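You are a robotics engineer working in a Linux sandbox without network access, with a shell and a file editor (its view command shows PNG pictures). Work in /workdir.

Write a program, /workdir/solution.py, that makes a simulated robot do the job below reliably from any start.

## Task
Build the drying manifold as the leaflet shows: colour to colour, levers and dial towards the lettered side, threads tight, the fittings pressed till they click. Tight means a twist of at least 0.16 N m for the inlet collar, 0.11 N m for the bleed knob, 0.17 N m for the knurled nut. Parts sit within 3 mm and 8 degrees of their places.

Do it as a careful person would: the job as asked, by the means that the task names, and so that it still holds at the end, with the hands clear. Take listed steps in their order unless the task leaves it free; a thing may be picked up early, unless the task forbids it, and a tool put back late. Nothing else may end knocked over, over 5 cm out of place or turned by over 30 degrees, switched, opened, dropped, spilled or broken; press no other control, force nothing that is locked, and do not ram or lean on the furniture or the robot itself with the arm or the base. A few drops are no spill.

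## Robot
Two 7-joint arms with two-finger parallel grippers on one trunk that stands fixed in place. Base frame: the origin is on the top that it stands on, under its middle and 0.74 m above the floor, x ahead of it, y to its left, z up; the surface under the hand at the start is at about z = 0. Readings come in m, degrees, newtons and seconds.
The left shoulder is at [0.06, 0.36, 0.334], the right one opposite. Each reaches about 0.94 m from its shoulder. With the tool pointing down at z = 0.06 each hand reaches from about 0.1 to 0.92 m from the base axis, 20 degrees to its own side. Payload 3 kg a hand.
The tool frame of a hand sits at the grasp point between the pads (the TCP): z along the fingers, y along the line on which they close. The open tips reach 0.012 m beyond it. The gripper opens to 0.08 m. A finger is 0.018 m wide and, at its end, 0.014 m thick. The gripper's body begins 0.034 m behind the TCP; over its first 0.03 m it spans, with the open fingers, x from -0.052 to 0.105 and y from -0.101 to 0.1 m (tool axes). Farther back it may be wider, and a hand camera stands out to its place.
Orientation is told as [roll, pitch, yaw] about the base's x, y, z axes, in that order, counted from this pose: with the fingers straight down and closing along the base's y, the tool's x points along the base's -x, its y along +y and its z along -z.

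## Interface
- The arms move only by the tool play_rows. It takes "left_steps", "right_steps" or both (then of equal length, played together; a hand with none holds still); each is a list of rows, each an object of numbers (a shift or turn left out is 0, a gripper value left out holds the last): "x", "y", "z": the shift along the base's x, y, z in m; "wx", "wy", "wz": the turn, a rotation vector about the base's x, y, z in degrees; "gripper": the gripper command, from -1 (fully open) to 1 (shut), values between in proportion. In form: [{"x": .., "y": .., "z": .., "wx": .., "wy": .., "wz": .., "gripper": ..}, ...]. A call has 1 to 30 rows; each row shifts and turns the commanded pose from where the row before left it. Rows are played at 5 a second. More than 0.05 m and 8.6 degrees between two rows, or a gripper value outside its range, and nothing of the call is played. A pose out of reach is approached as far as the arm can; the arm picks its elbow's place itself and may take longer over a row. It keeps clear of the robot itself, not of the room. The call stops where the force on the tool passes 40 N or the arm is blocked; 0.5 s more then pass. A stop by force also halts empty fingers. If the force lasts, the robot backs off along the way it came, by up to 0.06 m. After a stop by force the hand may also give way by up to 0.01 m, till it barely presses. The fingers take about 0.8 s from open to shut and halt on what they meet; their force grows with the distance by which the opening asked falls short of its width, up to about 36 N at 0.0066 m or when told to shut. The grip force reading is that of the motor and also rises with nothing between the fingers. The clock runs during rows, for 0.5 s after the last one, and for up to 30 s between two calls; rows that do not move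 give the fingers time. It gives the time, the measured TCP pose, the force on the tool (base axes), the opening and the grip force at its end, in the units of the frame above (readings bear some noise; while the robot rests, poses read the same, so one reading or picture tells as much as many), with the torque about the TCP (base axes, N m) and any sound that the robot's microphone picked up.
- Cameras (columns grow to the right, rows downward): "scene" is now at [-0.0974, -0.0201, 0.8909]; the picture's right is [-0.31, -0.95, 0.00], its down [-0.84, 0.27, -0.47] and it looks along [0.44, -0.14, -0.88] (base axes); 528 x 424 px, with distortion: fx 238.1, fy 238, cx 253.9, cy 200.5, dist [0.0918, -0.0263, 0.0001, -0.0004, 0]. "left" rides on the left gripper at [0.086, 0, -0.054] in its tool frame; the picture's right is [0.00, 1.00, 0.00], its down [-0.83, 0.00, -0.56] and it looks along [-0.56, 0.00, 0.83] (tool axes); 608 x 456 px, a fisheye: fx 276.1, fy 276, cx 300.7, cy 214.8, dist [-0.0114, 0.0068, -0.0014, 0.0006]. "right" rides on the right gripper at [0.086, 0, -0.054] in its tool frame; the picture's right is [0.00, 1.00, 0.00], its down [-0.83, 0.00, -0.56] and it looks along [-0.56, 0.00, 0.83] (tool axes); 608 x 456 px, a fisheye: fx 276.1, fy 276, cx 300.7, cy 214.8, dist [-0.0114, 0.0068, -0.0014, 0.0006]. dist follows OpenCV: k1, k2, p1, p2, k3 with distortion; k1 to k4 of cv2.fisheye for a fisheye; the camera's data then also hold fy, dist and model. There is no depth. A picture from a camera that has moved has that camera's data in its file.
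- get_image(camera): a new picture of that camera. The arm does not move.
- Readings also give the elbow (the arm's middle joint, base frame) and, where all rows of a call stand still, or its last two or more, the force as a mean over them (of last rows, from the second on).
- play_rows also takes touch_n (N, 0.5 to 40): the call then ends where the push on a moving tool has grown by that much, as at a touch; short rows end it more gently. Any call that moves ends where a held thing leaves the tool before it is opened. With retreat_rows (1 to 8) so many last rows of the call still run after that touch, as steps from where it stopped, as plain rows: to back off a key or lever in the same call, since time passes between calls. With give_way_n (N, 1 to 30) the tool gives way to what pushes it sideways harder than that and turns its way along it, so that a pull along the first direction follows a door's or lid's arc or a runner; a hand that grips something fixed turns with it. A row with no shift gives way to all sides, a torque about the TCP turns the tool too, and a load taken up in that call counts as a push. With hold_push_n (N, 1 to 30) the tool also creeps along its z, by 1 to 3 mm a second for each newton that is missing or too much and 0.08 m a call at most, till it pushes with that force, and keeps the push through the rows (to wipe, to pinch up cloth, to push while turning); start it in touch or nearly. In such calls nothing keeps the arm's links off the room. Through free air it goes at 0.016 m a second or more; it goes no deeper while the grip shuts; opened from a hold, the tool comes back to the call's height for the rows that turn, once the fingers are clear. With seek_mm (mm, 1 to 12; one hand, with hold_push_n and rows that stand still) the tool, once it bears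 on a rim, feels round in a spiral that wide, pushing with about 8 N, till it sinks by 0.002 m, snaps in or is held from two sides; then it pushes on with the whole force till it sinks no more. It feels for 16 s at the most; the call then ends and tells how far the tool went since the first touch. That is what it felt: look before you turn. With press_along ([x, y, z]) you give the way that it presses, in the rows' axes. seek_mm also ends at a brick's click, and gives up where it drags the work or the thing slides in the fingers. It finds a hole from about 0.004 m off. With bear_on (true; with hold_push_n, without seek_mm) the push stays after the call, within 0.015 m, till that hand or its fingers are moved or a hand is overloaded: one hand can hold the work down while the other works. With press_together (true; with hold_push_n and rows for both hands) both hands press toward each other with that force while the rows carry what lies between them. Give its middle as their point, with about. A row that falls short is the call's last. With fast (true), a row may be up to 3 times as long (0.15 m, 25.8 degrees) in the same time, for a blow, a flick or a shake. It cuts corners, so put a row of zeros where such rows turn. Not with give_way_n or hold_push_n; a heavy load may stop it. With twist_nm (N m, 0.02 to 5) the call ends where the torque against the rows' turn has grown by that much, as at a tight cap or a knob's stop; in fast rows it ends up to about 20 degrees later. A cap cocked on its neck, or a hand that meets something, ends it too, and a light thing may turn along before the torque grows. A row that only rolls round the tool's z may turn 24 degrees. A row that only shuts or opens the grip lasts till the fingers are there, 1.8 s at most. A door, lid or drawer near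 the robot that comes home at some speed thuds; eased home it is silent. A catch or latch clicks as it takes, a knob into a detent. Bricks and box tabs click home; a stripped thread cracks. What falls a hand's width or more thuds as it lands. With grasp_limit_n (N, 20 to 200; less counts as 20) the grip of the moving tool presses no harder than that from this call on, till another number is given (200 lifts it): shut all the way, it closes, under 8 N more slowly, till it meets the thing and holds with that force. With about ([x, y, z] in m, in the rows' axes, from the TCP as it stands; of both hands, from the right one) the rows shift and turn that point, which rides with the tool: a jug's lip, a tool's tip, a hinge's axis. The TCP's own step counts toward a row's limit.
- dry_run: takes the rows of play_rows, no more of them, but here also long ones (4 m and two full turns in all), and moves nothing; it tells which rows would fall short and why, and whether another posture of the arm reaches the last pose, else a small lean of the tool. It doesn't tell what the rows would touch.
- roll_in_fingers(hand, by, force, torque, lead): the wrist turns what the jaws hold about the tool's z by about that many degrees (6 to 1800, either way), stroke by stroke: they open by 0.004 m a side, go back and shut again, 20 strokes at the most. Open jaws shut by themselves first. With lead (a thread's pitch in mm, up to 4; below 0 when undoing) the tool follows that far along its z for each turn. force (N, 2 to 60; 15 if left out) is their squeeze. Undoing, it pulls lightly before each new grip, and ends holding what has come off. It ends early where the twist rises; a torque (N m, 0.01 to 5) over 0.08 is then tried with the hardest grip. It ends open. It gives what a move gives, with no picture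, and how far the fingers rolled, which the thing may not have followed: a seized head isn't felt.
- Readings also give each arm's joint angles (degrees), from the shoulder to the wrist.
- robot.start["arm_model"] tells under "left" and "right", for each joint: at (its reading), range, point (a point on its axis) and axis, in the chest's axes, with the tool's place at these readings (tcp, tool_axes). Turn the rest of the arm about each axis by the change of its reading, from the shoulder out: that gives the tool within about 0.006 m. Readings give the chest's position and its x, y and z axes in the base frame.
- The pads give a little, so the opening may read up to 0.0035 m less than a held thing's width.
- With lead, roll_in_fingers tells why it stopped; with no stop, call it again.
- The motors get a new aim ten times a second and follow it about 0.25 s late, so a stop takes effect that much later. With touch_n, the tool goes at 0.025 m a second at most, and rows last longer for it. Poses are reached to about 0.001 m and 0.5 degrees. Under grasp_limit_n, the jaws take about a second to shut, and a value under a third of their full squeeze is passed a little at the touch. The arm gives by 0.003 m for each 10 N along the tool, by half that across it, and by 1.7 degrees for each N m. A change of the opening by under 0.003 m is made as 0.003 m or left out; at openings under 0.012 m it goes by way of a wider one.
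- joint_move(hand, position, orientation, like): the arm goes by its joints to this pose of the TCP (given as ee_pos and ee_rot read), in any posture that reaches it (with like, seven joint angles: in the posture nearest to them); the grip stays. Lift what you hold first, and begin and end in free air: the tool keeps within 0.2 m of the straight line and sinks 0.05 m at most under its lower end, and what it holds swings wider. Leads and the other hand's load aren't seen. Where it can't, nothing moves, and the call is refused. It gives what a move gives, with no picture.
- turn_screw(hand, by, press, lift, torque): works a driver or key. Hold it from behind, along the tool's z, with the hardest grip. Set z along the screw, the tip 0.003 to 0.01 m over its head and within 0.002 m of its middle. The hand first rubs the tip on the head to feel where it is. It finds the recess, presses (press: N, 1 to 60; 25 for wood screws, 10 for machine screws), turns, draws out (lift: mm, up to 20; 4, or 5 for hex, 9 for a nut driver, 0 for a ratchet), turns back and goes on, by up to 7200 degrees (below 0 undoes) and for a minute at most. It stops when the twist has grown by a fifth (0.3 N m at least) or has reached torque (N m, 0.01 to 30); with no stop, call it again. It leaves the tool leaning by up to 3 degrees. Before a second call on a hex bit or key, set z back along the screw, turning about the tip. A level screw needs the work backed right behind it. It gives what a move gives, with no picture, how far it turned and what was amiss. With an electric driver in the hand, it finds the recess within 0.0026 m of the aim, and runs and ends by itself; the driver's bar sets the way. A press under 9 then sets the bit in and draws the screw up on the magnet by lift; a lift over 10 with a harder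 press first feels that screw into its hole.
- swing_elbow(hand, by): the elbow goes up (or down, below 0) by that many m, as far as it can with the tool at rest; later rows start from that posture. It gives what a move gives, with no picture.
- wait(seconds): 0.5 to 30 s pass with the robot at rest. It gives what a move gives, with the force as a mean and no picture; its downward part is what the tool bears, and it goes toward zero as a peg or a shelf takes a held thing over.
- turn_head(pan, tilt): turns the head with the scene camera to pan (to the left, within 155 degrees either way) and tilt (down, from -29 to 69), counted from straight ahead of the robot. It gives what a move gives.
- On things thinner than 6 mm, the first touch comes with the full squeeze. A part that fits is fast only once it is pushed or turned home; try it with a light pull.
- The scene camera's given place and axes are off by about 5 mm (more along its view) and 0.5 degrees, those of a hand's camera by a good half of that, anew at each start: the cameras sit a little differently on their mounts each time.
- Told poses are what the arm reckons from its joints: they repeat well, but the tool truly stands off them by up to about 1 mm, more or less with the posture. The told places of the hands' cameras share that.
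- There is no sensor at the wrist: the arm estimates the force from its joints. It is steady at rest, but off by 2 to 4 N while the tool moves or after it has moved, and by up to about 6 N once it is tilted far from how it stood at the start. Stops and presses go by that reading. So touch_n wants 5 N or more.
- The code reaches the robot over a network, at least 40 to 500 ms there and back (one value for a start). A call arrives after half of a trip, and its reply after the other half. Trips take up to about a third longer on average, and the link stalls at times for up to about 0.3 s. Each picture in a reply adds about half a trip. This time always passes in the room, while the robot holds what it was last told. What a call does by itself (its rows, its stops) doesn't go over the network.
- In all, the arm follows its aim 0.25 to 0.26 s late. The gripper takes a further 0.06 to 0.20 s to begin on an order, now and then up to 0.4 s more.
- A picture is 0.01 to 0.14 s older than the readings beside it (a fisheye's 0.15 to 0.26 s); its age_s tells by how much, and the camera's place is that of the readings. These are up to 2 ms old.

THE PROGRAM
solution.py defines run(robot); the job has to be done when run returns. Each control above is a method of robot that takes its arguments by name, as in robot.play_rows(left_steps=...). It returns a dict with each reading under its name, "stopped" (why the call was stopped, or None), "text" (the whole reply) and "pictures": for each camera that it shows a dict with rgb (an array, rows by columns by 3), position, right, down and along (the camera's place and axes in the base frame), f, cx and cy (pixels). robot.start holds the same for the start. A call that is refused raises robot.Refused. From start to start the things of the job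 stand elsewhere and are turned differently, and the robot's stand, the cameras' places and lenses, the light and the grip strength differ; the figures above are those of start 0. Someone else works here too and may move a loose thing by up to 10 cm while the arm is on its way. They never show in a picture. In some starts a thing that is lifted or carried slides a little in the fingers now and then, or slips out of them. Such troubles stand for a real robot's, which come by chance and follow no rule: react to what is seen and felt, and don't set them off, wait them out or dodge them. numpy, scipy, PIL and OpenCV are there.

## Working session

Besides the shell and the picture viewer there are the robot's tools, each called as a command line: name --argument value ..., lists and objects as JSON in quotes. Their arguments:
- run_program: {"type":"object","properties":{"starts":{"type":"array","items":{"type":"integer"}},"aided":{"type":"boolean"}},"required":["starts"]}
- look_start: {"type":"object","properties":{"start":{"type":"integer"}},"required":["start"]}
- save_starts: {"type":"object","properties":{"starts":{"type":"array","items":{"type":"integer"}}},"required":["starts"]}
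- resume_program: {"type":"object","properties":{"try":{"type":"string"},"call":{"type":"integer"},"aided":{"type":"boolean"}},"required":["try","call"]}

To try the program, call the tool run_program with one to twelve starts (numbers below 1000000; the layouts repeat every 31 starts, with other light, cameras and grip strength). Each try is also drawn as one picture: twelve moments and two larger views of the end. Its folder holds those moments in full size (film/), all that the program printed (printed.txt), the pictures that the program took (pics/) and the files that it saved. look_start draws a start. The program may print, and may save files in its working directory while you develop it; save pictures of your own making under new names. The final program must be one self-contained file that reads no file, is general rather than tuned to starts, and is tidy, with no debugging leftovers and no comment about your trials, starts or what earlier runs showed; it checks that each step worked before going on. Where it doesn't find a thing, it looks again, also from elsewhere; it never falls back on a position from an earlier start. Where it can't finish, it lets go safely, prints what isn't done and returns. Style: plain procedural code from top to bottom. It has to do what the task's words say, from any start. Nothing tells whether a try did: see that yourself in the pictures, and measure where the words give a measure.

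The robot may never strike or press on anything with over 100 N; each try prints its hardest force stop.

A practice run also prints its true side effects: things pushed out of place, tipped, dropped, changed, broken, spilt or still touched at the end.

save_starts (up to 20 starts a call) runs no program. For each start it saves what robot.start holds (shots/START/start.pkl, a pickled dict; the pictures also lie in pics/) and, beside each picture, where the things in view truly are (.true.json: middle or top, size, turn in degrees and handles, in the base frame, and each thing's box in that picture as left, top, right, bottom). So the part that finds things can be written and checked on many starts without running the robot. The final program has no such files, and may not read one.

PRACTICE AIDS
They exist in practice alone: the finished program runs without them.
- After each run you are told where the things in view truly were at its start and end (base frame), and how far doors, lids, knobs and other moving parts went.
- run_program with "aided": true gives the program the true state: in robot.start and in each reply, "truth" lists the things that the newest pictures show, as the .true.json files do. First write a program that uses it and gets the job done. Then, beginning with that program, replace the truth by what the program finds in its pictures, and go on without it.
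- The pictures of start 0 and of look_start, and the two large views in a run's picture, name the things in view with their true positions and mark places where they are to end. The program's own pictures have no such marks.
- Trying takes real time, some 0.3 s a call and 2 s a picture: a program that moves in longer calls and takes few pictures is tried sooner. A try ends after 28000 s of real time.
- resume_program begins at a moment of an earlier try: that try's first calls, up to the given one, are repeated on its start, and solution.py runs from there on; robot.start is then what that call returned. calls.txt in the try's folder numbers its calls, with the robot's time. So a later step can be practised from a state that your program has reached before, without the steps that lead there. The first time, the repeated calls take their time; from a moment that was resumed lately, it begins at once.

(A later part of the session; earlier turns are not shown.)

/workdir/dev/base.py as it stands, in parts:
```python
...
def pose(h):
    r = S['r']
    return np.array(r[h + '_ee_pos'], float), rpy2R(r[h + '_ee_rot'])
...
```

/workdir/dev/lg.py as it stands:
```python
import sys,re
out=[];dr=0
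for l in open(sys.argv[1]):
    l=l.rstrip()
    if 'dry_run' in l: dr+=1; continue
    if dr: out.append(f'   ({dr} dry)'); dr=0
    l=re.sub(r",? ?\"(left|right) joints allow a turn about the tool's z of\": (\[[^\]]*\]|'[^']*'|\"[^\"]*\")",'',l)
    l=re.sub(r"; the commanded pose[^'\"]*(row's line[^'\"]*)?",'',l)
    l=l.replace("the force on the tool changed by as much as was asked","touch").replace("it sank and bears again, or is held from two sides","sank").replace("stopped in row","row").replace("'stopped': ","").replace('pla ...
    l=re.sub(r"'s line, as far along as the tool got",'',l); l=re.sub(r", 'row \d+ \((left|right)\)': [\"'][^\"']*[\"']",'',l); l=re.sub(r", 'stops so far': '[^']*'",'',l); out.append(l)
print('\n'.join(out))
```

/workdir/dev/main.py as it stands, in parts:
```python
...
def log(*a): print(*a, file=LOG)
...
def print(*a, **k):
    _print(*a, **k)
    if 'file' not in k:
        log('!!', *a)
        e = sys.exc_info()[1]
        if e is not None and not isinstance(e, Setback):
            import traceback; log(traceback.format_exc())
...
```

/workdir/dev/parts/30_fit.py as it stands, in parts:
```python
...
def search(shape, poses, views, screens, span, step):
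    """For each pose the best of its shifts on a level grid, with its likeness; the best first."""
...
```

```bash
cd /workdir
grep -h "cpu\|== end" runs/016_*/log.txt | paste - - ; python dev/lg.py runs/016_start33/log.txt | grep -v "dry)" | cut -c1-200 | grep -A48 -m1 "mount 0" | sed 's/{.twist_nm.: 0.3}/tw/'
```

```text
cpu 119	== end call 830 t 2343 real 2717
cpu 105	== end call 665 t 1814 real 2701
cpu 220	== end call 773 t 2290 real 2708
cpu 96	== end call 721 t 1972 real 2703
cpu 332	== end call 1094 t 3025 real 2718
cpu 798	== end call 1122 t 3111 real 2718
cpu 174	== end call 944 t 2584 real 2701
cpu 118	== end call 695 t 2007 real 2708
== mount 0 filter call 38 t 76 real 264
 confirm filter pic19 n2 0.61 nopose true [[0.477, 0.013, 0.03]]
 confirm filter pic24 n2 0.44 at [477.8  12.7  30. ] tilt 0 err [ 0.8 -0.3  0. ] true tilt 0
 take filter left top w36 o50 cost 0.0 lean 0
  taken pic25 w34.5
  block [ 405.  -180.1] -0.3 [([0.405, -0.18, 0.04], -90.0)]
  regard before at [433.  -68.5 126.2] tilt 0 err [-1.  -0.5  0.2] true tilt 0
  regard after pic26 0.30 at [432.9 -68.5 125.6] tilt 0 err [-1.1 -0.5 -0.4] true tilt 0
   #80 pr l  {"row 1 (left): touch"} p[433.4 -67.8  94.3] f[0.0, 1.0, 0.4] m0.04 w34.5
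   #81 pr l {'hold_push_n': 7} {} p[433.2 -68.2  93.9] f[-2.7, 2.2, 6.3] m0.05 w34.5
   #82 pr l {'hold_push_n': 8, 'seek_mm': 4} {'row 10 (left): sank', 'the left tool went since the first touch': [-0.0004, 0.0, -0.0215]} p[432.6 -68.2  72.3] f[-0.6, -0.6, 1.0] m0.0 w34.5
  entered rise -0.8
  release rise -0.8
  block [ 405.  -180.2] -0.3 [([0.405, -0.18, 0.04], -90.0)]
  inspect pic27 0.51 rise -2.5 at [433.5 -68.3  51.8] tilt 0 err [-0.5 -0.3 -2.2] true tilt 0
== mount 1 collar call 85 t 208 real 344
 confirm collar pic29 n2 0.76 at [473.8 104.8  34. ] tilt 0 err [ 0.8 -0.2 -0. ] true tilt 0
 take collar left top w34 o48 cost 0.0 lean 0
  taken pic30 w33.2
  block [ 405.3 -180.1] -0.3 [([0.405, -0.18, 0.04], -90.0)]
  regard before at [433.  -68.1 130.3] tilt 0 err [ 1.  -0.1  0.3] true tilt 0
  regard after pic31 0.36 at [433.  -68.1 129.9] tilt 0 err [ 1.  -0.1 -0.1] true tilt 0
   #108 pr l  {"row 1 (left): touch"} p[434.3 -68.2 102.1] f[-0.9, -0.8, 0.4] m0.04 w33.2
   #109 pr l {'hold_push_n': 7} {} p[434.3 -68.2 102.1] f[-2.2, 0.3, 4.9] m0.04 w33.2
  entered rise 5.5
   #110 pr l tw {} p[434.2 -68.6 101.8] f[-2.7, 1.1, 4.3] m0.04 w33.2
   #111 pr l tw {} p[433.8 -68.4 100.3] f[-2.0, 0.4, 4.9] m0.13 w33.0
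   #112 pr l tw {} p[434.6 -69.  100.3] f[-2.1, 0.7, 6.3] m-0.05 w33.4
   #113 pr l tw {} p[434.9 -69.4 100.4] f[0.2, -0.8, 8.0] m-0.03 w33.4
   #114 pr l tw {} p[434.7 -69.3 100.3] f[-3.4, 1.9, 9.8] m-0.05 w33.4
   #115 pr l tw {} p[435.1 -69.7 100.2] f[-0.3, -0.4, 10.0] m0.02 w33.4
   #116 pr l tw {} p[434.6 -69.4 100.2] f[-4.6, 1.3, 12.2] m-0.1 w33.4
   #117 pr l tw {'row 7 (left): the force on the tool passed its limit at 40 N (the readings are from after the stop)'} p[434.6 -69.3 100.7] f[-2.0, -0.2, -1.0] m0.04 w33.4
   #120 pr l tw {} p[434.9 -69.2 100.6] f[-1.6, -0.3, -0.4] m-0.26 w32.3
   #122 pr l tw {} p[434.4 -69.2 100.1] f[-0.5, -1.6, -1.1] m-0.01 w32.6
   #123 pr l tw {} p[434.3 -69.1  99.2] f[-3.0, 0.3, 0.3] m-0.08 w33.4
   #124 pr l tw {} p[434.5 -69.4  98.2] f[-0.6, 0.1, 0.3] m-0.23 w32.6
   #125 pr l tw {'row 7 (left): the torque grew by the amount asked'} p[434.2 -68.9  98.3] f[-0.6, -0.4, 0.2] m0.09 w33.4
   #128 pr l tw {} p[434.2 -69.   98.2] f[-0.7, -0.4, -0.5] m-0.04 w33.0
   #130 pr l tw {'row 5 (left): the torque grew by the amount asked'} p[434.  -68.8  98.3] f[-1.7, -0.8, 0.4] m0.04 w40.0
   #133 pr l tw {} p[434.1 -68.9  98.1] f[-2.0, -1.5, 1.0] m-0.17 w32.6
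   #135 pr l tw {} p[434.  -68.9  97.3] f[-1.7, -1.0, 0.2] m0.02 w33.2
   #136 pr l tw {} p[434.3 -69.3  96.7] f[-0.9, -0.8, -1.0] m-0.09 w33.0
   #139 pr l tw {} p[434.  -68.9  96.9] f[-0.7, -1.5, -0.3] m-0.02 w32.6
   #141 pr l tw {} p[433.9 -68.9  96.1] f[-0.5, -0.5, -0.2] m-0.1 w33.2
   #144 pr l tw {} p[434.  -68.9  96.4] f[-1.3, -0.4, 0.5] m0.0 w33.0
   #146 pr l tw {} p[434.1 -68.6  96.9] f[-1.5, -1.1, -1.0] m0.03 w33.0
   #149 pr l tw {'row 3 (left): the torque grew by the amount asked'} p[434.6 -68.6  96.5] f[-0.7, -1.5, -0.7] m-0.03 w32.3
   #151 pr l tw {} p[434.7 -68.1  97. ] f[0.0, 1.4, -0.4] m0.05 w33.2
```

```bash
cd /workdir && python dev/lg.py runs/016_start33/log.txt | grep -v "dry)" | cut -c1-200 | grep -A22 -m1 "#149 " | sed 's/{.twist_nm.: 0.3}/tw/' | tail -20; sed -n 145,156p runs/016_start33/calls.txt | cut -c1-250;  python dev/lg.py runs/016_start48/log.txt | grep -v "dry)" | cut -c1-200 | grep -B5 "screwed" | sed 's/{.twist_nm.: 0.[0-9]*}/tw/'
```

```text
   #156 pr l tw {} p[434.1 -67.6  96.6] f[-0.5, 2.6, -0.1] m0.0 w33.2
   #159 pr l tw {'row 3 (left): the torque grew by the amount asked'} p[434.1 -67.7  96.2] f[-1.5, -0.7, -0.5] m-0.18 w32.3
   #161 pr l tw {} p[435.1 -66.8  96.5] f[1.1, 0.8, -0.1] m-0.02 w33.2
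   #164 pr l tw {'row 4 (left): the torque grew by the amount asked'} p[434.5 -67.5  96. ] f[-1.0, -1.0, -1.5] m-0.28 w32.3
   #166 pr l tw {} p[434.9 -65.6  96.1] f[0.0, 5.7, 2.6] m-0.04 w33.2
   #169 pr l tw {'row 4 (left): the torque grew by the amount asked'} p[434.3 -67.6  96.1] f[-0.3, 0.3, 0.5] m-0.08 w32.3
   #171 pr l tw {'row 7 (left): the torque grew by the amount asked'} p[434.5 -67.9  96.1] f[0.2, -1.4, 0.1] m-0.2 w33.0
   #174 pr l tw {'row 5 (left): the torque grew by the amount asked'} p[434.6 -66.6  96. ] f[0.3, -0.3, -0.5] m-0.13 w32.3
   #176 pr l tw {} p[434.8 -64.8  95.7] f[0.3, 3.7, 0.9] m0.04 w33.2
   #179 pr l tw {'row 4 (left): the torque grew by the amount asked'} p[433.6 -66.7  95.8] f[-0.6, 0.4, -0.3] m-0.19 w32.3
   #181 pr l tw {} p[434.9 -64.3  95.5] f[2.4, 3.8, -0.7] m0.06 w33.2
   #184 pr l tw {'row 4 (left): the torque grew by the amount asked'} p[434.  -65.9  96.2] f[-0.8, -0.3, 0.2] m-0.05 w32.3
   #186 pr l tw {} p[434.6 -64.2  96.2] f[1.0, 4.4, 1.8] m0.02 w33.2
   #189 pr l tw {'row 4 (left): the torque grew by the amount asked'} p[434.5 -66.2  96.3] f[-1.2, -0.9, 1.0] m-0.08 w32.3
  screwed False
  release rise 0.1
  block [ 406.  -177.1] -1.2 [([0.406, -0.177, 0.04], -91.0)]
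  inspect pic32 0.36 rise -1.6 at [436.3 -65.6  72.7] tilt 0 err [ 0.3 -0.6 -1.3] true tilt 0
!! collar: it is not home
== mount 1 collar call 197 t 536 real 730
145 391.0 s play_rows
146 398.3 s play_rows
147 400.9 s play_rows
148 402.2 s play_rows
149 403.7 s play_rows
150 406.1 s play_rows
151 413.3 s play_rows
152 416.0 s play_rows
153 417.2 s play_rows
154 418.7 s play_rows
155 421.3 s play_rows
156 428.1 s play_rows
   #831 pr l tw {} p[ 354.5 -280.9   95.7] f[-1.5, -0.8, 2.1] m0.3 w0.0
   #833 pr l tw {} p[ 354.4 -282.3   96.4] f[1.6, -3.9, 2.5] m0.32 w31.1
   #836 pr l tw {} p[ 354.9 -281.2   96. ] f[-0.4, -0.8, 2.5] m0.23 w0.0
   #838 pr l tw {} p[ 355.2 -281.3   96.1] f[2.1, -2.7, 2.0] m0.29 w31.1
   #841 pr l tw {'row 5 (left): the torque grew by the amount asked'} p[ 355.  -280.7   95.8] f[0.9, -1.4, 2.0] m0.04 w0.0
  screwed True
--
   #955 pr l tw {'row 5 (left): the torque grew by the amount asked'} p[ 324.3 -221.8   74.5] f[0.0, -2.6, 2.2] m0.0 w23.5
   #957 pr l tw {} p[ 324.2 -221.9   74.4] f[2.0, -1.2, 1.0] m0.1 w24.1
   #960 pr l tw {'row 7 (left): the torque grew by the amount asked'} p[ 324.2 -222.3   74.7] f[1.3, -2.5, 1.5] m0.04 w23.5
   #962 pr l tw {} p[ 323.1 -222.4   75.2] f[-1.6, -2.0, 2.6] m0.14 w24.1
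   #965 pr l tw {'row 6 (left): the torque grew by the amount asked'} p[ 323.6 -222.4   74.6] f[3.0, -1.0, 0.6] m0.22 w23.5
  screwed True
--
   #1012 pr l tw {} p[ 330.1 -139.    77.4] f[-3.7, -1.0, 1.3] m0.03 w24.1
   #1013 pr l tw {'row 6 (left): the torque grew by the amount asked'} p[ 332.1 -137.8   77.6] f[0.0, -0.6, 1.5] m0.31 w31.1
   #1016 pr l tw {} p[ 330.8 -138.8   78.1] f[-3.3, -4.0, 1.7] m0.13 w24.1
   #1018 pr l tw {'row 6 (left): the torque grew by the amount asked'} p[ 332.5 -138.5   78.3] f[0.0, -1.4, 1.6] m0.15 w31.1
   #1021 pr l tw {'row 16 (left): the torque grew by the amount asked'} p[ 331.1 -138.8   78. ] f[0.5, -2.1, 1.8] m0.34 w23.5
  screwed True
```

```bash
cd /workdir && grep -h -o "'heard': '[^']*'" runs/016_*/log.txt | sort | uniq -c; cat > dev/lg.py <<'EOF'
import sys,re
out=[];dr=0;tw=[]
full='-t' in sys.argv
for l in open(f'/workdir/runs/{sys.argv[1]}/log.txt' if '/' not in sys.argv[1] else sys.argv[1]):
    l=l.rstrip()
    if 'dry_run' in l: dr+=1; continue
    if 'twist_nm' in l and not full:
        m=re.search(r'p\[ *(\S+) +(\S+) +(\S+) *\].* w(\S+)',l); s=re.search(r'row (\d+) \(\w+\): the (\w+)',l)
        tw.append(f"{float(m[3]):.0f}"+(f"{s[2][0].upper()}{s[1]}" if s else '')+('!w0' if float(m[4])<2 else '')); continue
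    if tw: out.append('   tw '+' '.join(tw)); tw=[]
    if dr>3: out.append(f'   ({dr} dry)')
    dr=0
    if l.startswith('  block') and '-b' not in sys.argv: continue
    if 'regard before' in l and '-b' not in sys.argv: continue
    l=re.sub(r",? ?\"(left|right) joints allow a turn about the tool's z of\": (\[[^\]]*\]|'[^']*'|\"[^\"]*\")",'',l)
    l=re.sub(r"; the commanded pose[^'\"]*(row's line[^'\"]*)?",'',l)
    l=l.replace("the force on the tool changed by as much as was asked","touch").replace("it sank and bears again, or is held from two sides","sank").replace("stopped in row","row").replace("'stopped': ","").replace('play_rows','').replace(" hand)",")")
    l=re.sub(r"'s line, as far along as the tool got",'',l); l=re.sub(r", 'row \d+ \((left|right)\)': [\"'][^\"']*[\"']",'',l); l=re.sub(r", 'stops so far': '[^']*'",'',l)
    l=l.replace("the force on the tool passed its limit at 40 N (the readings are from after the stop)","40N").replace(" (left)","").replace(" (right)","").replace("'hold_push_n': ","hp").replace("'seek_mm': ","seek").replace("{}","").replace(" tool went since the first touch","").replace("true tilt","tt")
    l=re.sub(r"[{}'\"]","",l); l=re.sub(r" +"," ",l).replace("[ ","[").replace(" ]","]"); l=re.sub(r" m-?\d\.\d+ w"," w",l) if not full else l
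    out.append(l)
print('\n'.join(out))
EOF
python dev/lg.py 016_start48 | cut -c1-220
```

```text
      2 'heard': 'thud'
      1 'heard': 'thud, thud'
survey [green valve 0.50] t 89 real 292
 confirm stopper pic19 n2 0.64 at [545.3 110. 9.9] tilt 90 err [-0.7 0. -0.1] tt 90
== free 8 stopper call 46 t 140 real 321
 confirm collar pic21 n2 0.70 at [472.8 104.7 34.] tilt 0 err [-0.2 -0.3 -0.] tt 0
 take collar left top w34 o48 cost 0.0 lean 0
 taken pic22 w32.8
 #69 l row 3: touch p[255. 0.2 56.2] f[0.3, -0.9, 2.1] w32.8
 release rise -40.6
 confirm stopper pic24 n2 0.64 at [545.1 110. 9.9] tilt 90 err [-0.9 -0. -0.1] tt 90
== free 8 stopper call 77 t 211 real 367
 push stopper left [511. 103.9 22.5] step [33.8 9.1 0.] lean 0
 confirm blue valve pic26 n2 0.68 at [543.1 66.8 8.5] tilt 90 err [-0.9 -1.2 -1.5] tt 90
== free 10 blue valve call 90 t 245 real 388
 confirm stopper pic28 n2 0.84 at [570.1 125.1 9.9] tilt 90 err [0.1 0.1 -0.1] tt 90
 take stopper left any w31 o45 cost 4.5 lean 0
 taken pic29 w29.1
 #111 l row 3: touch p[220. 53.1 21.6] f[0.7, 0.2, 2.7] w29.1
 release rise -18.1
 confirm blue valve pic31 n2 0.69 at [543. 66.9 8.5] tilt 90 err [-1. -1.1 -1.5] tt 90
== free 10 blue valve call 119 t 307 real 429
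 push blue valve left [507.5 42.9 24.9] step [17.5 30.3 0.] lean 20
 confirm blue valve pic33 n2 0.75 at [553.3 68.7 8.5] tilt 90 err [-0.7 -0.3 0.5] tt 90
== free 10 blue valve call 132 t 345 real 452
 push blue valve left [516.5 41.9 24.9] step [9.1 33.8 0.] lean 20
 confirm blue valve pic35 n2 0.77 at [554.1 69.5 8.5] tilt 90 err [-0.9 -0.5 0.5] tt 90
== free 10 blue valve call 145 t 379 real 471
 push blue valve right [518. 45.5 24.9] step [17.5 30.3 0.] lean 20
 #152 r row 1: touch p[528.4 62.5 25.2] f[0.8, 0.1, 0.1] w0.0
 #153 r row 1: touch p[529.6 64.1 25.6] f[0.7, 1.5, 0.0] w0.0
 confirm blue valve pic37 n2 0.79 at [558.8 76.9 8.5] tilt 90 err [-0.2 -0.1 0.5] tt 90
 confirm red tail pic39 n2 0.54 at [421. -459.2 16.9] tilt 90 err [-1. 1.8 -0.1] tt 90
== free 13 red tail call 169 t 449 real 506
 take red tail right any w32 o46 cost 8.6 lean 15
!! red tail: the fingers did not close on it
 confirm red tail pic42 n2 0.46 at [418.4 -451.9 17.1] tilt 88 err [-0.6 1.1 0.1] tt 90
== free 13 red tail call 188 t 495 real 534
 confirm green tail pic44 n2 0.63 at [337.7 -420.5 35.] tilt 0
 take green tail right top w12 o26 cost 1.3 lean 15
 taken pic45 w10.1
 #209 r row 3: touch p[220.2 -54.7 50.7] f[-0.1, 0.7, 0.3] w10.1
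 release rise -62.8
 confirm red tail pic47 n2 0.46 at [418.6 -452. 17.1] tilt 88 err [-0.4 1. 0.1] tt 90
== free 13 red tail call 217 t 562 real 577
 confirm gauge pic49 n2 0.73 at [479.2 -466.9 18.1] tilt 90 err [-0.8 1.1 0.1] tt 90
 take gauge right foot w14 o28 cost 0.0 lean 0
 taken pic50 w14.6
 release rise -18.9
 confirm red tail pic52 n2 0.46 nopose true [[0.419, -0.453, 0.017]]
 confirm red tail pic57 n2 0.45 at [418.6 -451.6 17.1] tilt 87 err [-0.4 1.4 0.1] tt 90
== free 13 red tail call 261 t 657 real 637
 confirm knob pic59 n2 0.80 at [466.2 -372.2 22.] tilt 0 err [0.2 0.8 0.] tt 0
 take knob right top w26 o40 cost 0.0 lean 0
 taken pic60 w24.6
 #282 r row 3: touch p[479.7 -69.7 34.9] f[-0.4, 0.2, -0.1] w24.6
 release rise -28.9
 confirm red tail pic62 n2 0.45 nopose true [[0.419, -0.453, 0.017]]
 confirm red tail pic67 n2 0.41 at [418.5 -451.5 17.3] tilt 88 err [-0.5 1.5 0.3] tt 90
== free 13 red tail call 305 t 750 real 691
!! red tail: no hand can get at it
 confirm red tail pic69 n2 0.41 nopose true [[0.419, -0.453, 0.017]]
 confirm red tail pic74 n2 0.44 at [418.5 -451.5 17.3] tilt 87 err [-0.5 1.5 0.3] tt 90
== free 13 red tail call 330 t 805 real 723
!! red tail: no hand can get at it
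 confirm red tail pic76 n2 0.47 at [418.7 -451.8 17.] tilt 89 err [-0.3 1.2 0.] tt 90
== free 13 red tail call 340 t 829 real 738
!! red tail: no hand can get at it
survey [green valve 0.50, red tail 0.47] t 922 real 816
 confirm red tail pic95 n2 0.47 nopose true [[0.419, -0.453, 0.017]]
 confirm red tail pic100 n2 0.45 at [418.7 -451.6 16.6] tilt 87 err [-0.3 1.4 -0.4] tt 90
== free 13 red tail call 401 t 984 real 848
 take red tail right any w34 o48 cost 10.1 lean 15
!! red tail: the fingers did not close on it
 confirm red tail pic103 n2 0.45 nopose true [[0.419, -0.427, 0.018]]
 confirm red tail pic120 n2 0.35 nopose true [[0.419, -0.427, 0.018]]
 confirm red tail pic134 n2 0.33 nopose true [[0.419, -0.427, 0.018]]
 confirm red tail pic148 n2 0.33 nopose true [[0.419, -0.427, 0.018]]
!! red tail: not found
 confirm red tail pic165 n2 0.30 nopose true [[0.419, -0.427, 0.018]]
 confirm red tail pic182 n2 0.31 nopose true [[0.419, -0.427, 0.018]]
 confirm red tail pic196 n2 0.32 nopose true [[0.419, -0.427, 0.018]]
 confirm red tail pic210 n2 0.31 nopose true [[0.419, -0.427, 0.018]]
!! red tail: not found
 confirm blue tail pic212 n2 0.67 at [462.8 -267.3 17.4] tilt 90 err [-1.2 0.7 -0.6] tt 90
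== free 14 blue tail call 688 t 1760 real 1358
 take blue tail right top w12 o26 cost 0.3 lean 0
 taken pic213 w10.4
 #703 r row 2: touch p[288.4 199.6 24.7] f[-1.4, 1.0, 3.3] w10.1
 #704 r row 2: touch p[288.3 199.6 23.5] f[-1.1, -1.5, 4.6] w10.1
 #705 r row 1: touch p[288.3 199.5 23.4] f[-1.1, 0.7, 3.3] w10.1
 release rise -52.6
 confirm yellow tail pic215 n2 0.73 at [430.8 -380. 17.4] tilt 90
== mount 0 filter call 713 t 1815 real 1450
 confirm filter pic217 n2 0.48 at [490.4 -5.9 30.] tilt 0 err [-2.6 -0.9 0.] tt 0
 take filter left top w36 o50 cost 0.0 lean 0
 #722 joint_move r hand: right, position: [0.33, -0.68, 0.33], orientation: [0, 0, -30], like: [-20.0, -25.0, -28.0, 142.0, -13.0, 61.0, -9.0] p[330.3 -680.5 330.] f[-0.1, 0.5, 0.7] w80.1
 taken pic218 w34.7
 regard after pic219 0.26 at [347. -285. 125.2] tilt 0 err [-3. 0. -0.8] tt 0
 #737 l row 1: touch p[348.7 -285.4 96.] f[-0.5, -1.1, 2.2] w34.7
 #738 l hp7 p[349.1 -285.8 95.9] f[-1.1, 0.3, 6.1] w34.7
 #739 l hp8, seek4 row 10: sank, the left: [-0.0033, 0.0005, -0.0238] p[345.7 -285.5 72.2] f[-0.2, -1.2, 3.1] w34.7
 entered rise -0.5
 release rise -0.5
 inspect pic220 0.24 rise 1.1 at [349. -285.3 55.4] tilt 0 err [1. 0.7 1.4] tt 0
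== mount 1 collar call 742 t 1880 real 1496
 confirm collar pic222 n2 0.65 at [254. 0.7 34.] tilt 0 err [-0. 0.7 -0.] tt 0
 take collar left top w34 o48 cost 0.0 lean 0
 taken pic223 w33.0
 regard after pic224 0.44 at [349. -285.5 130.] tilt 0 err [1. 0.5 0.] tt 0
 #765 l row 1: touch p[348. -285.6 102.3] f[-1.7, 0.7, 2.7] w33.0
 #766 l hp7 p[348. -285.7 102.3] f[-4.4, 4.3, 6.9] w33.0
 entered rise 5.5
   tw 102 100 100 100 100 99 98 98 97 97 96 96 96 96 97 96 97 96 97 96 96 96!w0 96 96!w0 96 96!w0 96 96!w0 96 96!w0 96 96!w0 96 96!w0
 screwed True
 release rise -1.0
 inspect pic225 0.48 rise -2.3 at [320.8 -283.7 72.] tilt 0 err [0.8 0.3 -2.] tt 0
== mount 2 eye call 844 t 2224 real 1798
 confirm eye pic227 n2 0.74 at [242.2 -463. 37.3] tilt 0 err [0.2 1. 0.3] tt 0 yaw 135 true 135.0
== free 2 eye call 851 t 2242 real 1809
 take eye right foot w38 o52 cost 2.5 lean 30
 taken pic228 w37.8
 release rise -40.0
 confirm eye pic230 n2 0.74 at [220.5 1. 38.1] tilt 1 err [-0.5 1. 1.1] tt 0 yaw 135 true -45.0
 take eye right top w16 o30 cost 0.1 lean 1
 taken pic231 w15.4
 regard after pic232 0.63 at [328.2 -179.9 132.8] tilt 0 err [-0.8 1.1 0.8] tt 0 yaw 177 true -4.0
 #889 r row 3: touch p[328.1 -179.2 101.9] f[-1.3, 0.6, 0.3] w15.4
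 #890 r hp7 p[328.2 -179.1 101.9] f[-3.3, 0.6, 4.1] w15.4
 entered rise 0.5
 release rise 0.5
 inspect pic233 0.64 rise 0.2 at [328. -179.3 77.5] tilt 0 err [-1. 1.7 0.5] tt 0 yaw 176 true -5.0
== mount 3 nut call 893 t 2335 real 1876
 confirm nut pic235 n2 0.80 at [239.9 -134. 18.6] tilt 0 err [-1.1 0. -0.4] tt 0
 take nut left top w25 o39 cost 0.0 lean 0
 taken pic236 w24.1
 regard after pic237 0.75 at [324.3 -220.8 113.7] tilt 0 err [0.3 0.2 -0.3] tt 0
 #917 l row 1: touch p[324.7 -222.2 89.9] f[0.9, -1.8, 1.3] w24.1
 #918 l hp7 p[324.6 -221.4 82.8] f[1.7, 0.4, 2.0] w24.1
 #919 l hp7 p[324.6 -221.5 82.7] f[1.5, 3.8, 5.1] w24.1
 entered rise 7.9
   tw 83 80 81 80 80 79 80 80 79 79 78 77 78 77 76 77 76 76 75 75 75 74 74 75 75 75
 screwed True
 release rise -0.2
 inspect pic238 0.46 rise 1.2 at [323.6 -222.5 64.] tilt 0 err [-0.4 -0.5 0.] tt 0
== mount 4 nut call 968 t 2606 real 2179
 #973 joint_move l hand: left, position: [0.33, 0.68, 0.33], orientation: [0, 0, 30], like: [-20.0, -25.0, -28.0, 142.0, -13.0, 61.0, -9.0] p[329.7 680.1 329.8] f[0.2, -1.5, 0.6] w79.5
 confirm nut pic240 n2 0.79 at [135.4 -118.3 9.6] tilt 0 err [-0.6 -0.3 -0.4] tt 0
 take nut left top w25 o39 cost 0.0 lean 0
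 taken pic241 w23.8
 regard after pic242 0.69 at [329.8 -138.8 114.9] tilt 0 err [-0.2 2.2 0.9] tt 0
 #994 l row 1: touch p[330.9 -138. 89.4] f[-1.3, -1.7, 0.0] w23.5
 #995 l hp7 p[330.9 -137.4 82.4] f[-1.3, 2.7, 6.3] w23.5
 #996 l hp7 p[330.9 -137.4 82.4] f[-1.2, 2.5, 6.3] w23.5
 entered rise 8.4
   tw 82 79 80 78 79 78 78 78 78 77 78 78 78 78
 screwed True
 release rise 4.0
 inspect pic243 0.81 rise 4.2 at [331.2 -138.5 67.] tilt 0 err [0.2 -0.5 -1.] tt 0
== mount 5 knob call 1024 t 2773 real 2354
 confirm knob pic245 n2 0.76 at [476.6 -75.4 21.8] tilt 0 err [-0.4 0.6 -0.2] tt 0
 take knob right top w26 o40 cost 0.0 lean 0
 taken pic246 w24.6
 regard after pic247 0.23 at [338.1 -48.5 118.4] tilt 0 err [-0.9 -0.5 0.4] tt 0
 #1046 r row 1: touch p[340.3 -48.1 74.7] f[-1.3, 0.6, 0.1] w24.6
 #1047 r hp7 p[338.6 -46.9 72.3] f[-4.1, -0.8, 7.4] w24.6
 entered rise 9.2
   tw 72 69 69 68 68 67 67 66 65 65 65 63 63 62 63 63 63 63 63 63 63 63 63 63 63 63
CAP
cpu 332
== end call 1094 t 3025 real 2718
```

```bash
cd /workdir && sed -i "s/s=re.search(r'row (\\\\d+) \\\\(\\\\w+\\\\): the (\\\\w+)',l)/s=re.search(r'row (\\\\d+) \\\\([^)]*\\\\): the (\\\\w+)',l)/" dev/lg.py && for k in 50 37; do echo "#### $k"; python dev/lg.py 016_start$k | cut -c1-170 | awk '/mount 1 collar/{exit} {print}' | uniq | grep -v "no place\|^== free" | head -70; done
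```

```text
#### 50
survey [blue tail 0.54] t 79 real 268
 confirm green valve pic19 n2 0.52 at [428.1 198.9 17.5] tilt 90 err [-0.9 -0.1 -0.5] tt 90
 take green valve left any w26 o40 cost 8.6 lean 15
 taken pic20 w23.0
!! green valve: it left the fingers
 #62 l heard: thud p[414.5 215.7 139.7] f[1.4, 0.4, -0.4] w79.5
!! green valve: not found
 #261 joint_move r hand: right, position: [0.33, -0.68, 0.33], orientation: [0, 0, -30], like: [-20.0, -25.0, -28.0, 142.0, -13.0, 61.0, -9.0] p[330.1 -679.8 330.4] f[0.4
!! green valve: not found
 #341 joint_move l hand: left, position: [0.33, 0.68, 0.33], orientation: [0, 0, 30], like: [-20.0, -25.0, -28.0, 142.0, -13.0, 61.0, -9.0] p[330.2 679.9 329.7] f[0.9, 0.
!! green valve: not found
 #447 joint_move r hand: right, position: [0.33, -0.68, 0.33], orientation: [0, 0, -30], like: [-20.0, -25.0, -28.0, 142.0, -13.0, 61.0, -9.0] p[329.9 -680.4 329.1] f[0.9
survey [green valve 0.52, blue tail 0.54] t 1352 real 1218
!! green valve: not found
 #636 joint_move l hand: left, position: [0.33, 0.68, 0.33], orientation: [0, 0, 30], like: [-20.0, -25.0, -28.0, 142.0, -13.0, 61.0, -9.0] p[330. 680. 329.9] f[2.3, 0.7,
 #651 joint_move r hand: right, position: [0.33, -0.68, 0.33], orientation: [0, 0, -30], like: [-20.0, -25.0, -28.0, 142.0, -13.0, 61.0, -9.0] p[330.2 -679.5 329.7] f[0.0
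!! green valve: not found
 #842 joint_move r hand: right, position: [0.33, -0.68, 0.33], orientation: [0, 0, -30], like: [-20.0, -25.0, -28.0, 142.0, -13.0, 61.0, -9.0] p[329.9 -679.9 329.8] f[0.9
!! green valve: not found
 confirm red tail pic363 n2 0.49 at [424.3 -250.4 17.4] tilt 90 err [-0.7 -0.4 -0.6] tt 90
 confirm yellow tail pic365 n2 0.70 at [447.6 -283.2 17.9] tilt 87 err [0.6 0.8 -0.1] tt 90
 take yellow tail right top w12 o26 cost 3.8 lean 42
 taken pic366 w10.0
 #901 r row 3: touch p[230.4 -25.5 25.2] f[-1.7, -0.4, 2.6] w10.0
 release rise -54.8
 confirm red tail pic368 n2 0.47 at [424.2 -250. 17.4] tilt 90 err [-0.8 0. -0.6] tt 90
 push red tail right [436.3 -288.9 22.5] step [9.1 33.8 0.] lean 0
 confirm red tail pic370 n2 0.56 at [423.5 -246.4 17.4] tilt 90 err [-0.5 0.6 0.4] tt 90
 take red tail right any w33 o47 cost 7.8 lean 0
!! red tail: the fingers did not close on it
 confirm red tail pic373 n2 0.59 at [420.2 -232. 16.6] tilt 86 err [0.2 1. -0.4] tt 90
 push red tail right [428.7 -273.1 22.5] step [17.5 30.3 0.] lean 0
 confirm green tail pic375 n2 0.62 nopose true []
 #1006 joint_move l hand: left, position: [0.33, 0.68, 0.33], orientation: [0, 0, 30], like: [-20.0, -25.0, -28.0, 142.0, -13.0, 61.0, -9.0] p[330.1 679.8 330.2] f[1.7, 1
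!! green tail: not found
 #1061 joint_move r hand: right, position: [0.33, -0.68, 0.33], orientation: [0, 0, -30], like: [-20.0, -25.0, -28.0, 142.0, -13.0, 61.0, -9.0] p[329.8 -680.6 330.3] f[1.
CAP
cpu 798
== end call 1122 t 3111 real 2718
#### 37
survey [green valve 0.45] t 90 real 286
 confirm stopper pic19 n2 0.74 at [544.5 -44. 9.9] tilt 90 err [-0.5 -0. -0.1] tt 90
 confirm collar pic21 n2 0.70 at [473. 4.9 34.] tilt 0 err [0. -0.1 -0.] tt 0
 take collar left top w34 o48 cost 0.0 lean 0
 taken pic22 w33.1
 #68 l row 3: touch p[259.6 84.7 48.6] f[0.6, 0.2, -0.5] w33.1
 release rise -47.8
 confirm stopper pic24 n2 0.73 at [544.7 -44.2 9.9] tilt 90 err [-0.3 -0.2 -0.1] tt 90
 confirm filter pic26 n2 0.61 at [586. 10. 21.] tilt 0 err [-1. 1. 0.] tt 0
 take filter left top w36 o50 cost 0.0 lean 0
!! stopper: it is no longer there
 confirm stopper pic29 n2 0.74 at [544.6 -44.5 9.9] tilt 90 err [-0.4 -0.5 -0.1] tt 90
 #101 joint_move r hand: right, position: [0.33, -0.68, 0.33], orientation: [0, 0, -30], like: [-20.0, -25.0, -28.0, 142.0, -13.0, 61.0, -9.0] p[329.5 -679.6 329.7] f[0.0
 confirm filter pic31 n2 0.61 nopose true [[0.668, -0.002, 0.021]]
 #119 joint_move l hand: left, position: [0.33, 0.68, 0.33], orientation: [0, 0, 30], like: [-20.0, -25.0, -28.0, 142.0, -13.0, 61.0, -9.0] p[330.2 679.9 329.9] f[1.6, 0.
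 confirm filter pic36 n2 0.58 at [667.7 -1.4 21.] tilt 0 err [-0.3 0.6 0.] tt 0
 take filter right top w36 o50 cost 0.0 lean 0
 taken pic37 w34.6
 #141 r row 3: touch p[185. 85.5 39.] f[-0.4, 1.6, -1.1] w34.6
 release rise -33.0
 confirm stopper pic39 n2 0.73 at [544.7 -44.3 9.9] tilt 90 err [-0.3 -0.3 -0.1] tt 90
 push stopper right [520.2 -56.2 24.9] step [17.5 30.3 0.] lean 20
 #156 r row 1: touch p[526.6 -44.2 25.5] f[-1.3, 1.0, -1.8] w0.0
 #157 r row 1: touch p[531.5 -36.2 25.3] f[-2.2, 1.7, -1.9] w0.0
 confirm stopper pic41 n2 0.75 at [555.6 -37.4 9.9] tilt 90 err [-0.4 -0.4 -0.1] tt 90
 push stopper left [531.5 -49.3 24.9] step [17.5 30.3 0.] lean 20
 #171 l row 1: touch p[541.1 -32.7 25.4] f[0.5, -0.6, -0.8] w0.0
 #172 l row 2: touch p[547.9 -21. 27.] f[-0.1, 0.6, -0.5] w0.0
 confirm yellow tail pic43 n2 0.73 at [425.6 -475.2 17.] tilt 89
 confirm blue tail pic45 n2 0.57 at [338.2 -471.4 35.] tilt 0 err [0.2 -1.4 -0.] tt 0
 take blue tail right top w12 o26 cost 0.0 lean 0
 taken pic46 w10.3
!! green tail: it cannot be looked at
== mount 0 filter call 247 t 701 real 724
 #249 joint_move r hand: right, position: [0.33, -0.68, 0.33], orientation: [0, 0, -30], like: [-20.0, -25.0, -28.0, 142.0, -13.0, 61.0, -9.0] p[330.1 -680. 329.5] f[-2.0
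 confirm filter pic48 n2 0.59 at [185.9 83.6 21.] tilt 0 err [0.9 -0.4 -0.] tt 0
 take filter right top w36 o50 cost 0.0 lean 0
 #260 r heard: thud p[186.2 83.1 175.7] f[-0.8, -0.3, -2.2] w50.3
 taken pic49 w34.6
 regard after pic50 0.27 at [433.7 -167.8 126.2] tilt 0 err [-1.3 0.2 0.2] tt 0
 #273 r row 1: touch p[433.8 -168.8 94.5] f[-1.4, 2.3, -1.5] w34.6
 #274 r hp7 p[433.1 -168.3 93.6] f[-5.5, 3.2, 6.1] w34.6
 #275 r hp8, seek4 row 10: sank, the right: [-0.0009, 0.0001, -0.0215] p[431.9 -168.1 72.3] f[-2.8, 0.0, -0.7] w34.6
 entered rise 0.3
 release rise 0.3
 inspect pic51 0.52 rise -1.6 at [433.3 -168.9 52.4] tilt 0 err [-0.7 0.1 -1.6] tt 0
```

```bash
cd /workdir && for k in 31 58 59 41; do echo "#### $k"; python dev/lg.py 016_start$k | cut -c1-170 | awk '/mount 1 collar/{exit} {print}' | uniq | grep -v "no place\|^== free\|release\|hp7" | head -60; done
```

```text
#### 31
survey [nut 0.46, green valve 0.54] t 81 real 262
 confirm gauge pic19 n2 0.69 at [434.5 -487.3 16.8] tilt 90 err [-0.5 0.7 -1.2] tt 90
 take gauge right any w41 o46 cost 9.2 lean 0
 taken pic20 w38.4
 #57 r row 5: the held thing left the tool p[401.8 -394.4 153.8] f[0.0, -1.5, 0.8] w0.0
!! gauge: stopped on the way
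 confirm gauge pic25 n2 0.71 at [482.4 -500.9 16.] tilt 103 err [-0.6 1.1 -1.] tt 101
 confirm stopper pic27 n2 0.68 at [446. 5.4 18.9] tilt 90 err [-0. -0.6 -0.1] tt 90
 take stopper left any w21 o26 cost 8.6 lean 0
 taken pic28 w18.7
 #100 l row 3: touch p[234. 26.7 24.7] f[0.1, 1.5, -0.2] w18.7
 confirm green valve pic30 n2 0.63 at [543. 75.1 9.3] tilt 90 err [-1. 0.1 -2.7] tt 90
 confirm filter pic32 n2 0.48 at [545.8 115.8 21.] tilt 0 err [-2.2 -0.2 0.] tt 0
 take filter left top w36 o50 cost 0.0 lean 0
 taken pic33 w35.0
 #131 l row 3: touch p[235.8 -25.4 48.2] f[2.5, 1.8, -0.3] w35.0
 confirm green valve pic35 n2 0.65 at [543.1 74.2 8.] tilt 92 err [-0.9 -0.8 -4.] tt 90
 push green valve left [511.4 47.9 24.9] step [24.7 24.7 0.] lean 20
 #145 l row 2: touch p[534.6 71. 25.4] f[1.0, 1.3, 0.6] w0.0
== mount 0 filter call 146 t 344 real 471
 confirm filter pic37 n2 0.48 nopose true [[0.237, -0.026, 0.03]]
 confirm filter pic42 n2 0.46 at [234.9 -27.4 30.] tilt 0 err [-2.1 -1.4 0.] tt 0
 take filter left top w36 o50 cost 0.0 lean 0
 taken pic43 w34.7
 regard after pic44 0.29 at [433.3 -68.8 125.8] tilt 0 err [-1.7 0.2 -0.2] tt 0
 #187 l row 1: touch p[433.7 -68.1 94.5] f[-0.5, 1.1, 0.8] w34.7
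 #189 l hp8, seek4 row 10: sank, the left: [-0.0007, -0.0003, -0.0217] p[432.7 -68.5 72.3] f[1.3, 1.9, 0.5] w34.7
 entered rise -0.1
 inspect pic45 0.53 rise -1.4 at [433.2 -68.9 52.4] tilt 0 err [-0.8 0.1 -1.6] tt 0
#### 58
survey [green tail 0.53] t 79 real 270
 confirm stopper pic19 n2 0.61 at [424.9 52.8 18.9] tilt 90 err [-0.1 -0.2 -0.1] tt 90
 take stopper left any w30 o39 cost 7.2 lean 0
 taken pic20 w27.2
 #61 l row 3: touch p[239.5 25.9 24.9] f[-1.3, 0.7, -1.9] w27.2
 #67 joint_move l hand: left, position: [0.33, 0.68, 0.33], orientation: [0, 0, 30], like: [-20.0, -25.0, -28.0, 142.0, -13.0, 61.0, -9.0] p[329.6 679.8 329.6] f[-1.2, -0
 confirm yellow tail pic22 n2 0.69 at [422.7 -411.3 17.4] tilt 90
 take yellow tail right any w46 o55 cost 8.6 lean 15
 taken pic23 w45.1
 #88 r row 3: touch p[239.6 -99.7 23.3] f[0.3, -0.5, 0.6] w45.1
== mount 0 filter call 90 t 219 real 362
 confirm filter pic25 n2 0.45 at [477.7 25.8 30.] tilt 0 err [0.7 0.8 0.] tt 0
 take filter left top w36 o50 cost 0.0 lean 0
 taken pic26 w34.6
 regard after pic27 0.31 at [433.1 -67.6 125.5] tilt 0 err [-2.9 0.4 -0.5] tt 0
 #114 l row 1: touch p[433.1 -68. 95.1] f[-1.7, -0.4, -0.1] w34.6
 #116 l hp8, seek4 row 10: sank, the left: [-0.0013, 0.001, -0.0221] p[430.8 -67.5 71.9] f[-0.7, 0.9, 0.2] w34.6
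 entered rise -0.3
 inspect pic28 0.47 rise -2.3 at [432.4 -67.3 51.9] tilt 0 err [-0.6 -0.3 -2.1] tt 0
#### 59
survey [] t 80 real 269
== mount 0 filter call 38 t 80 real 282
 confirm filter pic19 n2 0.66 at [577.6 4.2 17.9] tilt 90 err [1.6 0.2 -0.1] tt 90
 take filter left any w51 o65 cost 5.5 lean 0
!! filter: the fingers did not close on it
== mount 0 filter call 58 t 152 real 314
 confirm filter pic22 n2 0.69 at [569.7 8.7 17.9] tilt 90 err [1.7 -1.3 -0.1] tt 90
 take filter right any w38 o52 cost 4.7 lean 0
 taken pic23 w34.6
 #80 r row 3: touch p[235.1 -35.6 26.7] f[0.1, -0.8, 1.7] w34.6
 confirm filter pic25 n2 0.58 at [234.1 -34.7 26.9] tilt 90 err [0.1 -0.7 -0.1] tt 90
 take filter left foot w36 o50 cost 1.3 lean 15
 taken pic26 w34.9
 regard after pic28 0.59 at [380.2 -5.8 225.6] tilt 52 err [0.2 2.2 -1.4] tt 128
 #114 joint_move l hand: left, position: [0.33, 0.68, 0.33], orientation: [0, 0, 30], like: [-20.0, -25.0, -28.0, 142.0, -13.0, 61.0, -9.0] p[330.3 680.1 329.8] f[0.8, -0
 handed w34.6
 regard after pic29 0.32 at [433.4 -168.6 125.9] tilt 0 err [0.4 -0.6 -3.1] tt 180
 entered rise -3.3
 inspect pic30 0.25 rise 3.3 at [433. -168.4 57.4] tilt 0 err [-1. -0.4 3.4] tt 180
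#### 41
survey [filter 0.55, red valve 0.51] t 78 real 265
 confirm gauge pic19 n2 0.73 at [437.1 -386.2 18.1] tilt 90 err [-0.9 -1.2 0.1] tt 90
 confirm red tail pic21 n2 0.64 at [442.2 -441.7 17.4] tilt 90 err [0.2 0.3 0.4] tt 90
 take red tail right any w22 o36 cost 6.4 lean 0
!! gauge: the fingers did not close on it
 confirm gauge pic24 n2 0.72 at [437.1 -386.1 18.1] tilt 90 err [-0.9 -1.1 0.1] tt 90
 confirm red tail pic26 n2 0.69 at [431.9 -440.1 16.1] tilt 95 err [-1.1 -0.1 -0.9] tt 90
 take red tail right foot w17 o22 cost 7.7 lean 25
 taken pic27 w15.5
 confirm gauge pic29 n2 0.75 at [437.1 -386.2 18.1] tilt 90 err [-0.9 -1.2 0.1] tt 90
 take gauge right any w54 o68 cost 5.6 lean 0
 taken pic30 w51.8
 #114 r row 3: touch p[267.5 -98.9 22.5] f[-0.5, -2.0, 2.0] w51.8
 confirm green valve pic32 n2 0.75 at [495.3 -185.2 17.5] tilt 90 err [0.3 -1.2 0.5] tt 90
 take green valve right any w33 o47 cost 8.4 lean 0
!! green valve: the fingers did not close on it
 confirm green valve pic35 n2 0.75 at [492.9 -187.9 17.5] tilt 90 err [-0.1 -0.9 0.5] tt 90
 take green valve left any w29 o43 cost 7.7 lean 0
 taken pic36 w26.4
 #160 l row 3: touch p[215.4 -91.7 22.] f[-0.8, -0.1, 1.2] w26.4
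== mount 0 filter call 162 t 364 real 445
 confirm filter pic38 n2 0.55 nopose true [[0.462, 0.016, 0.03]]
 confirm filter pic43 n2 0.47 at [457.9 14.3 30.] tilt 0 err [-4.1 -1.7 0.] tt 0
 take filter left top w36 o50 cost 0.0 lean 0
 taken pic44 w34.7
 regard after pic45 0.29 at [432.4 -68.2 125.3] tilt 1 err [-3.6 -0.2 -0.7] tt 1
 #204 l row 1: touch p[432.7 -68.9 95.7] f[-2.7, -0.5, 1.5] w34.7
 #206 l hp8, seek4 row 10: sank, the left: [-0.0016, 0.001, -0.0226] p[430.9 -67.7 72.6] f[-2.9, 0.4, 1.5] w34.7
 entered rise -0.2
 inspect pic46 0.52 rise -2.1 at [431.9 -68.7 51.8] tilt 0 err [-1.1 -0.7 -2.2] tt 0
```

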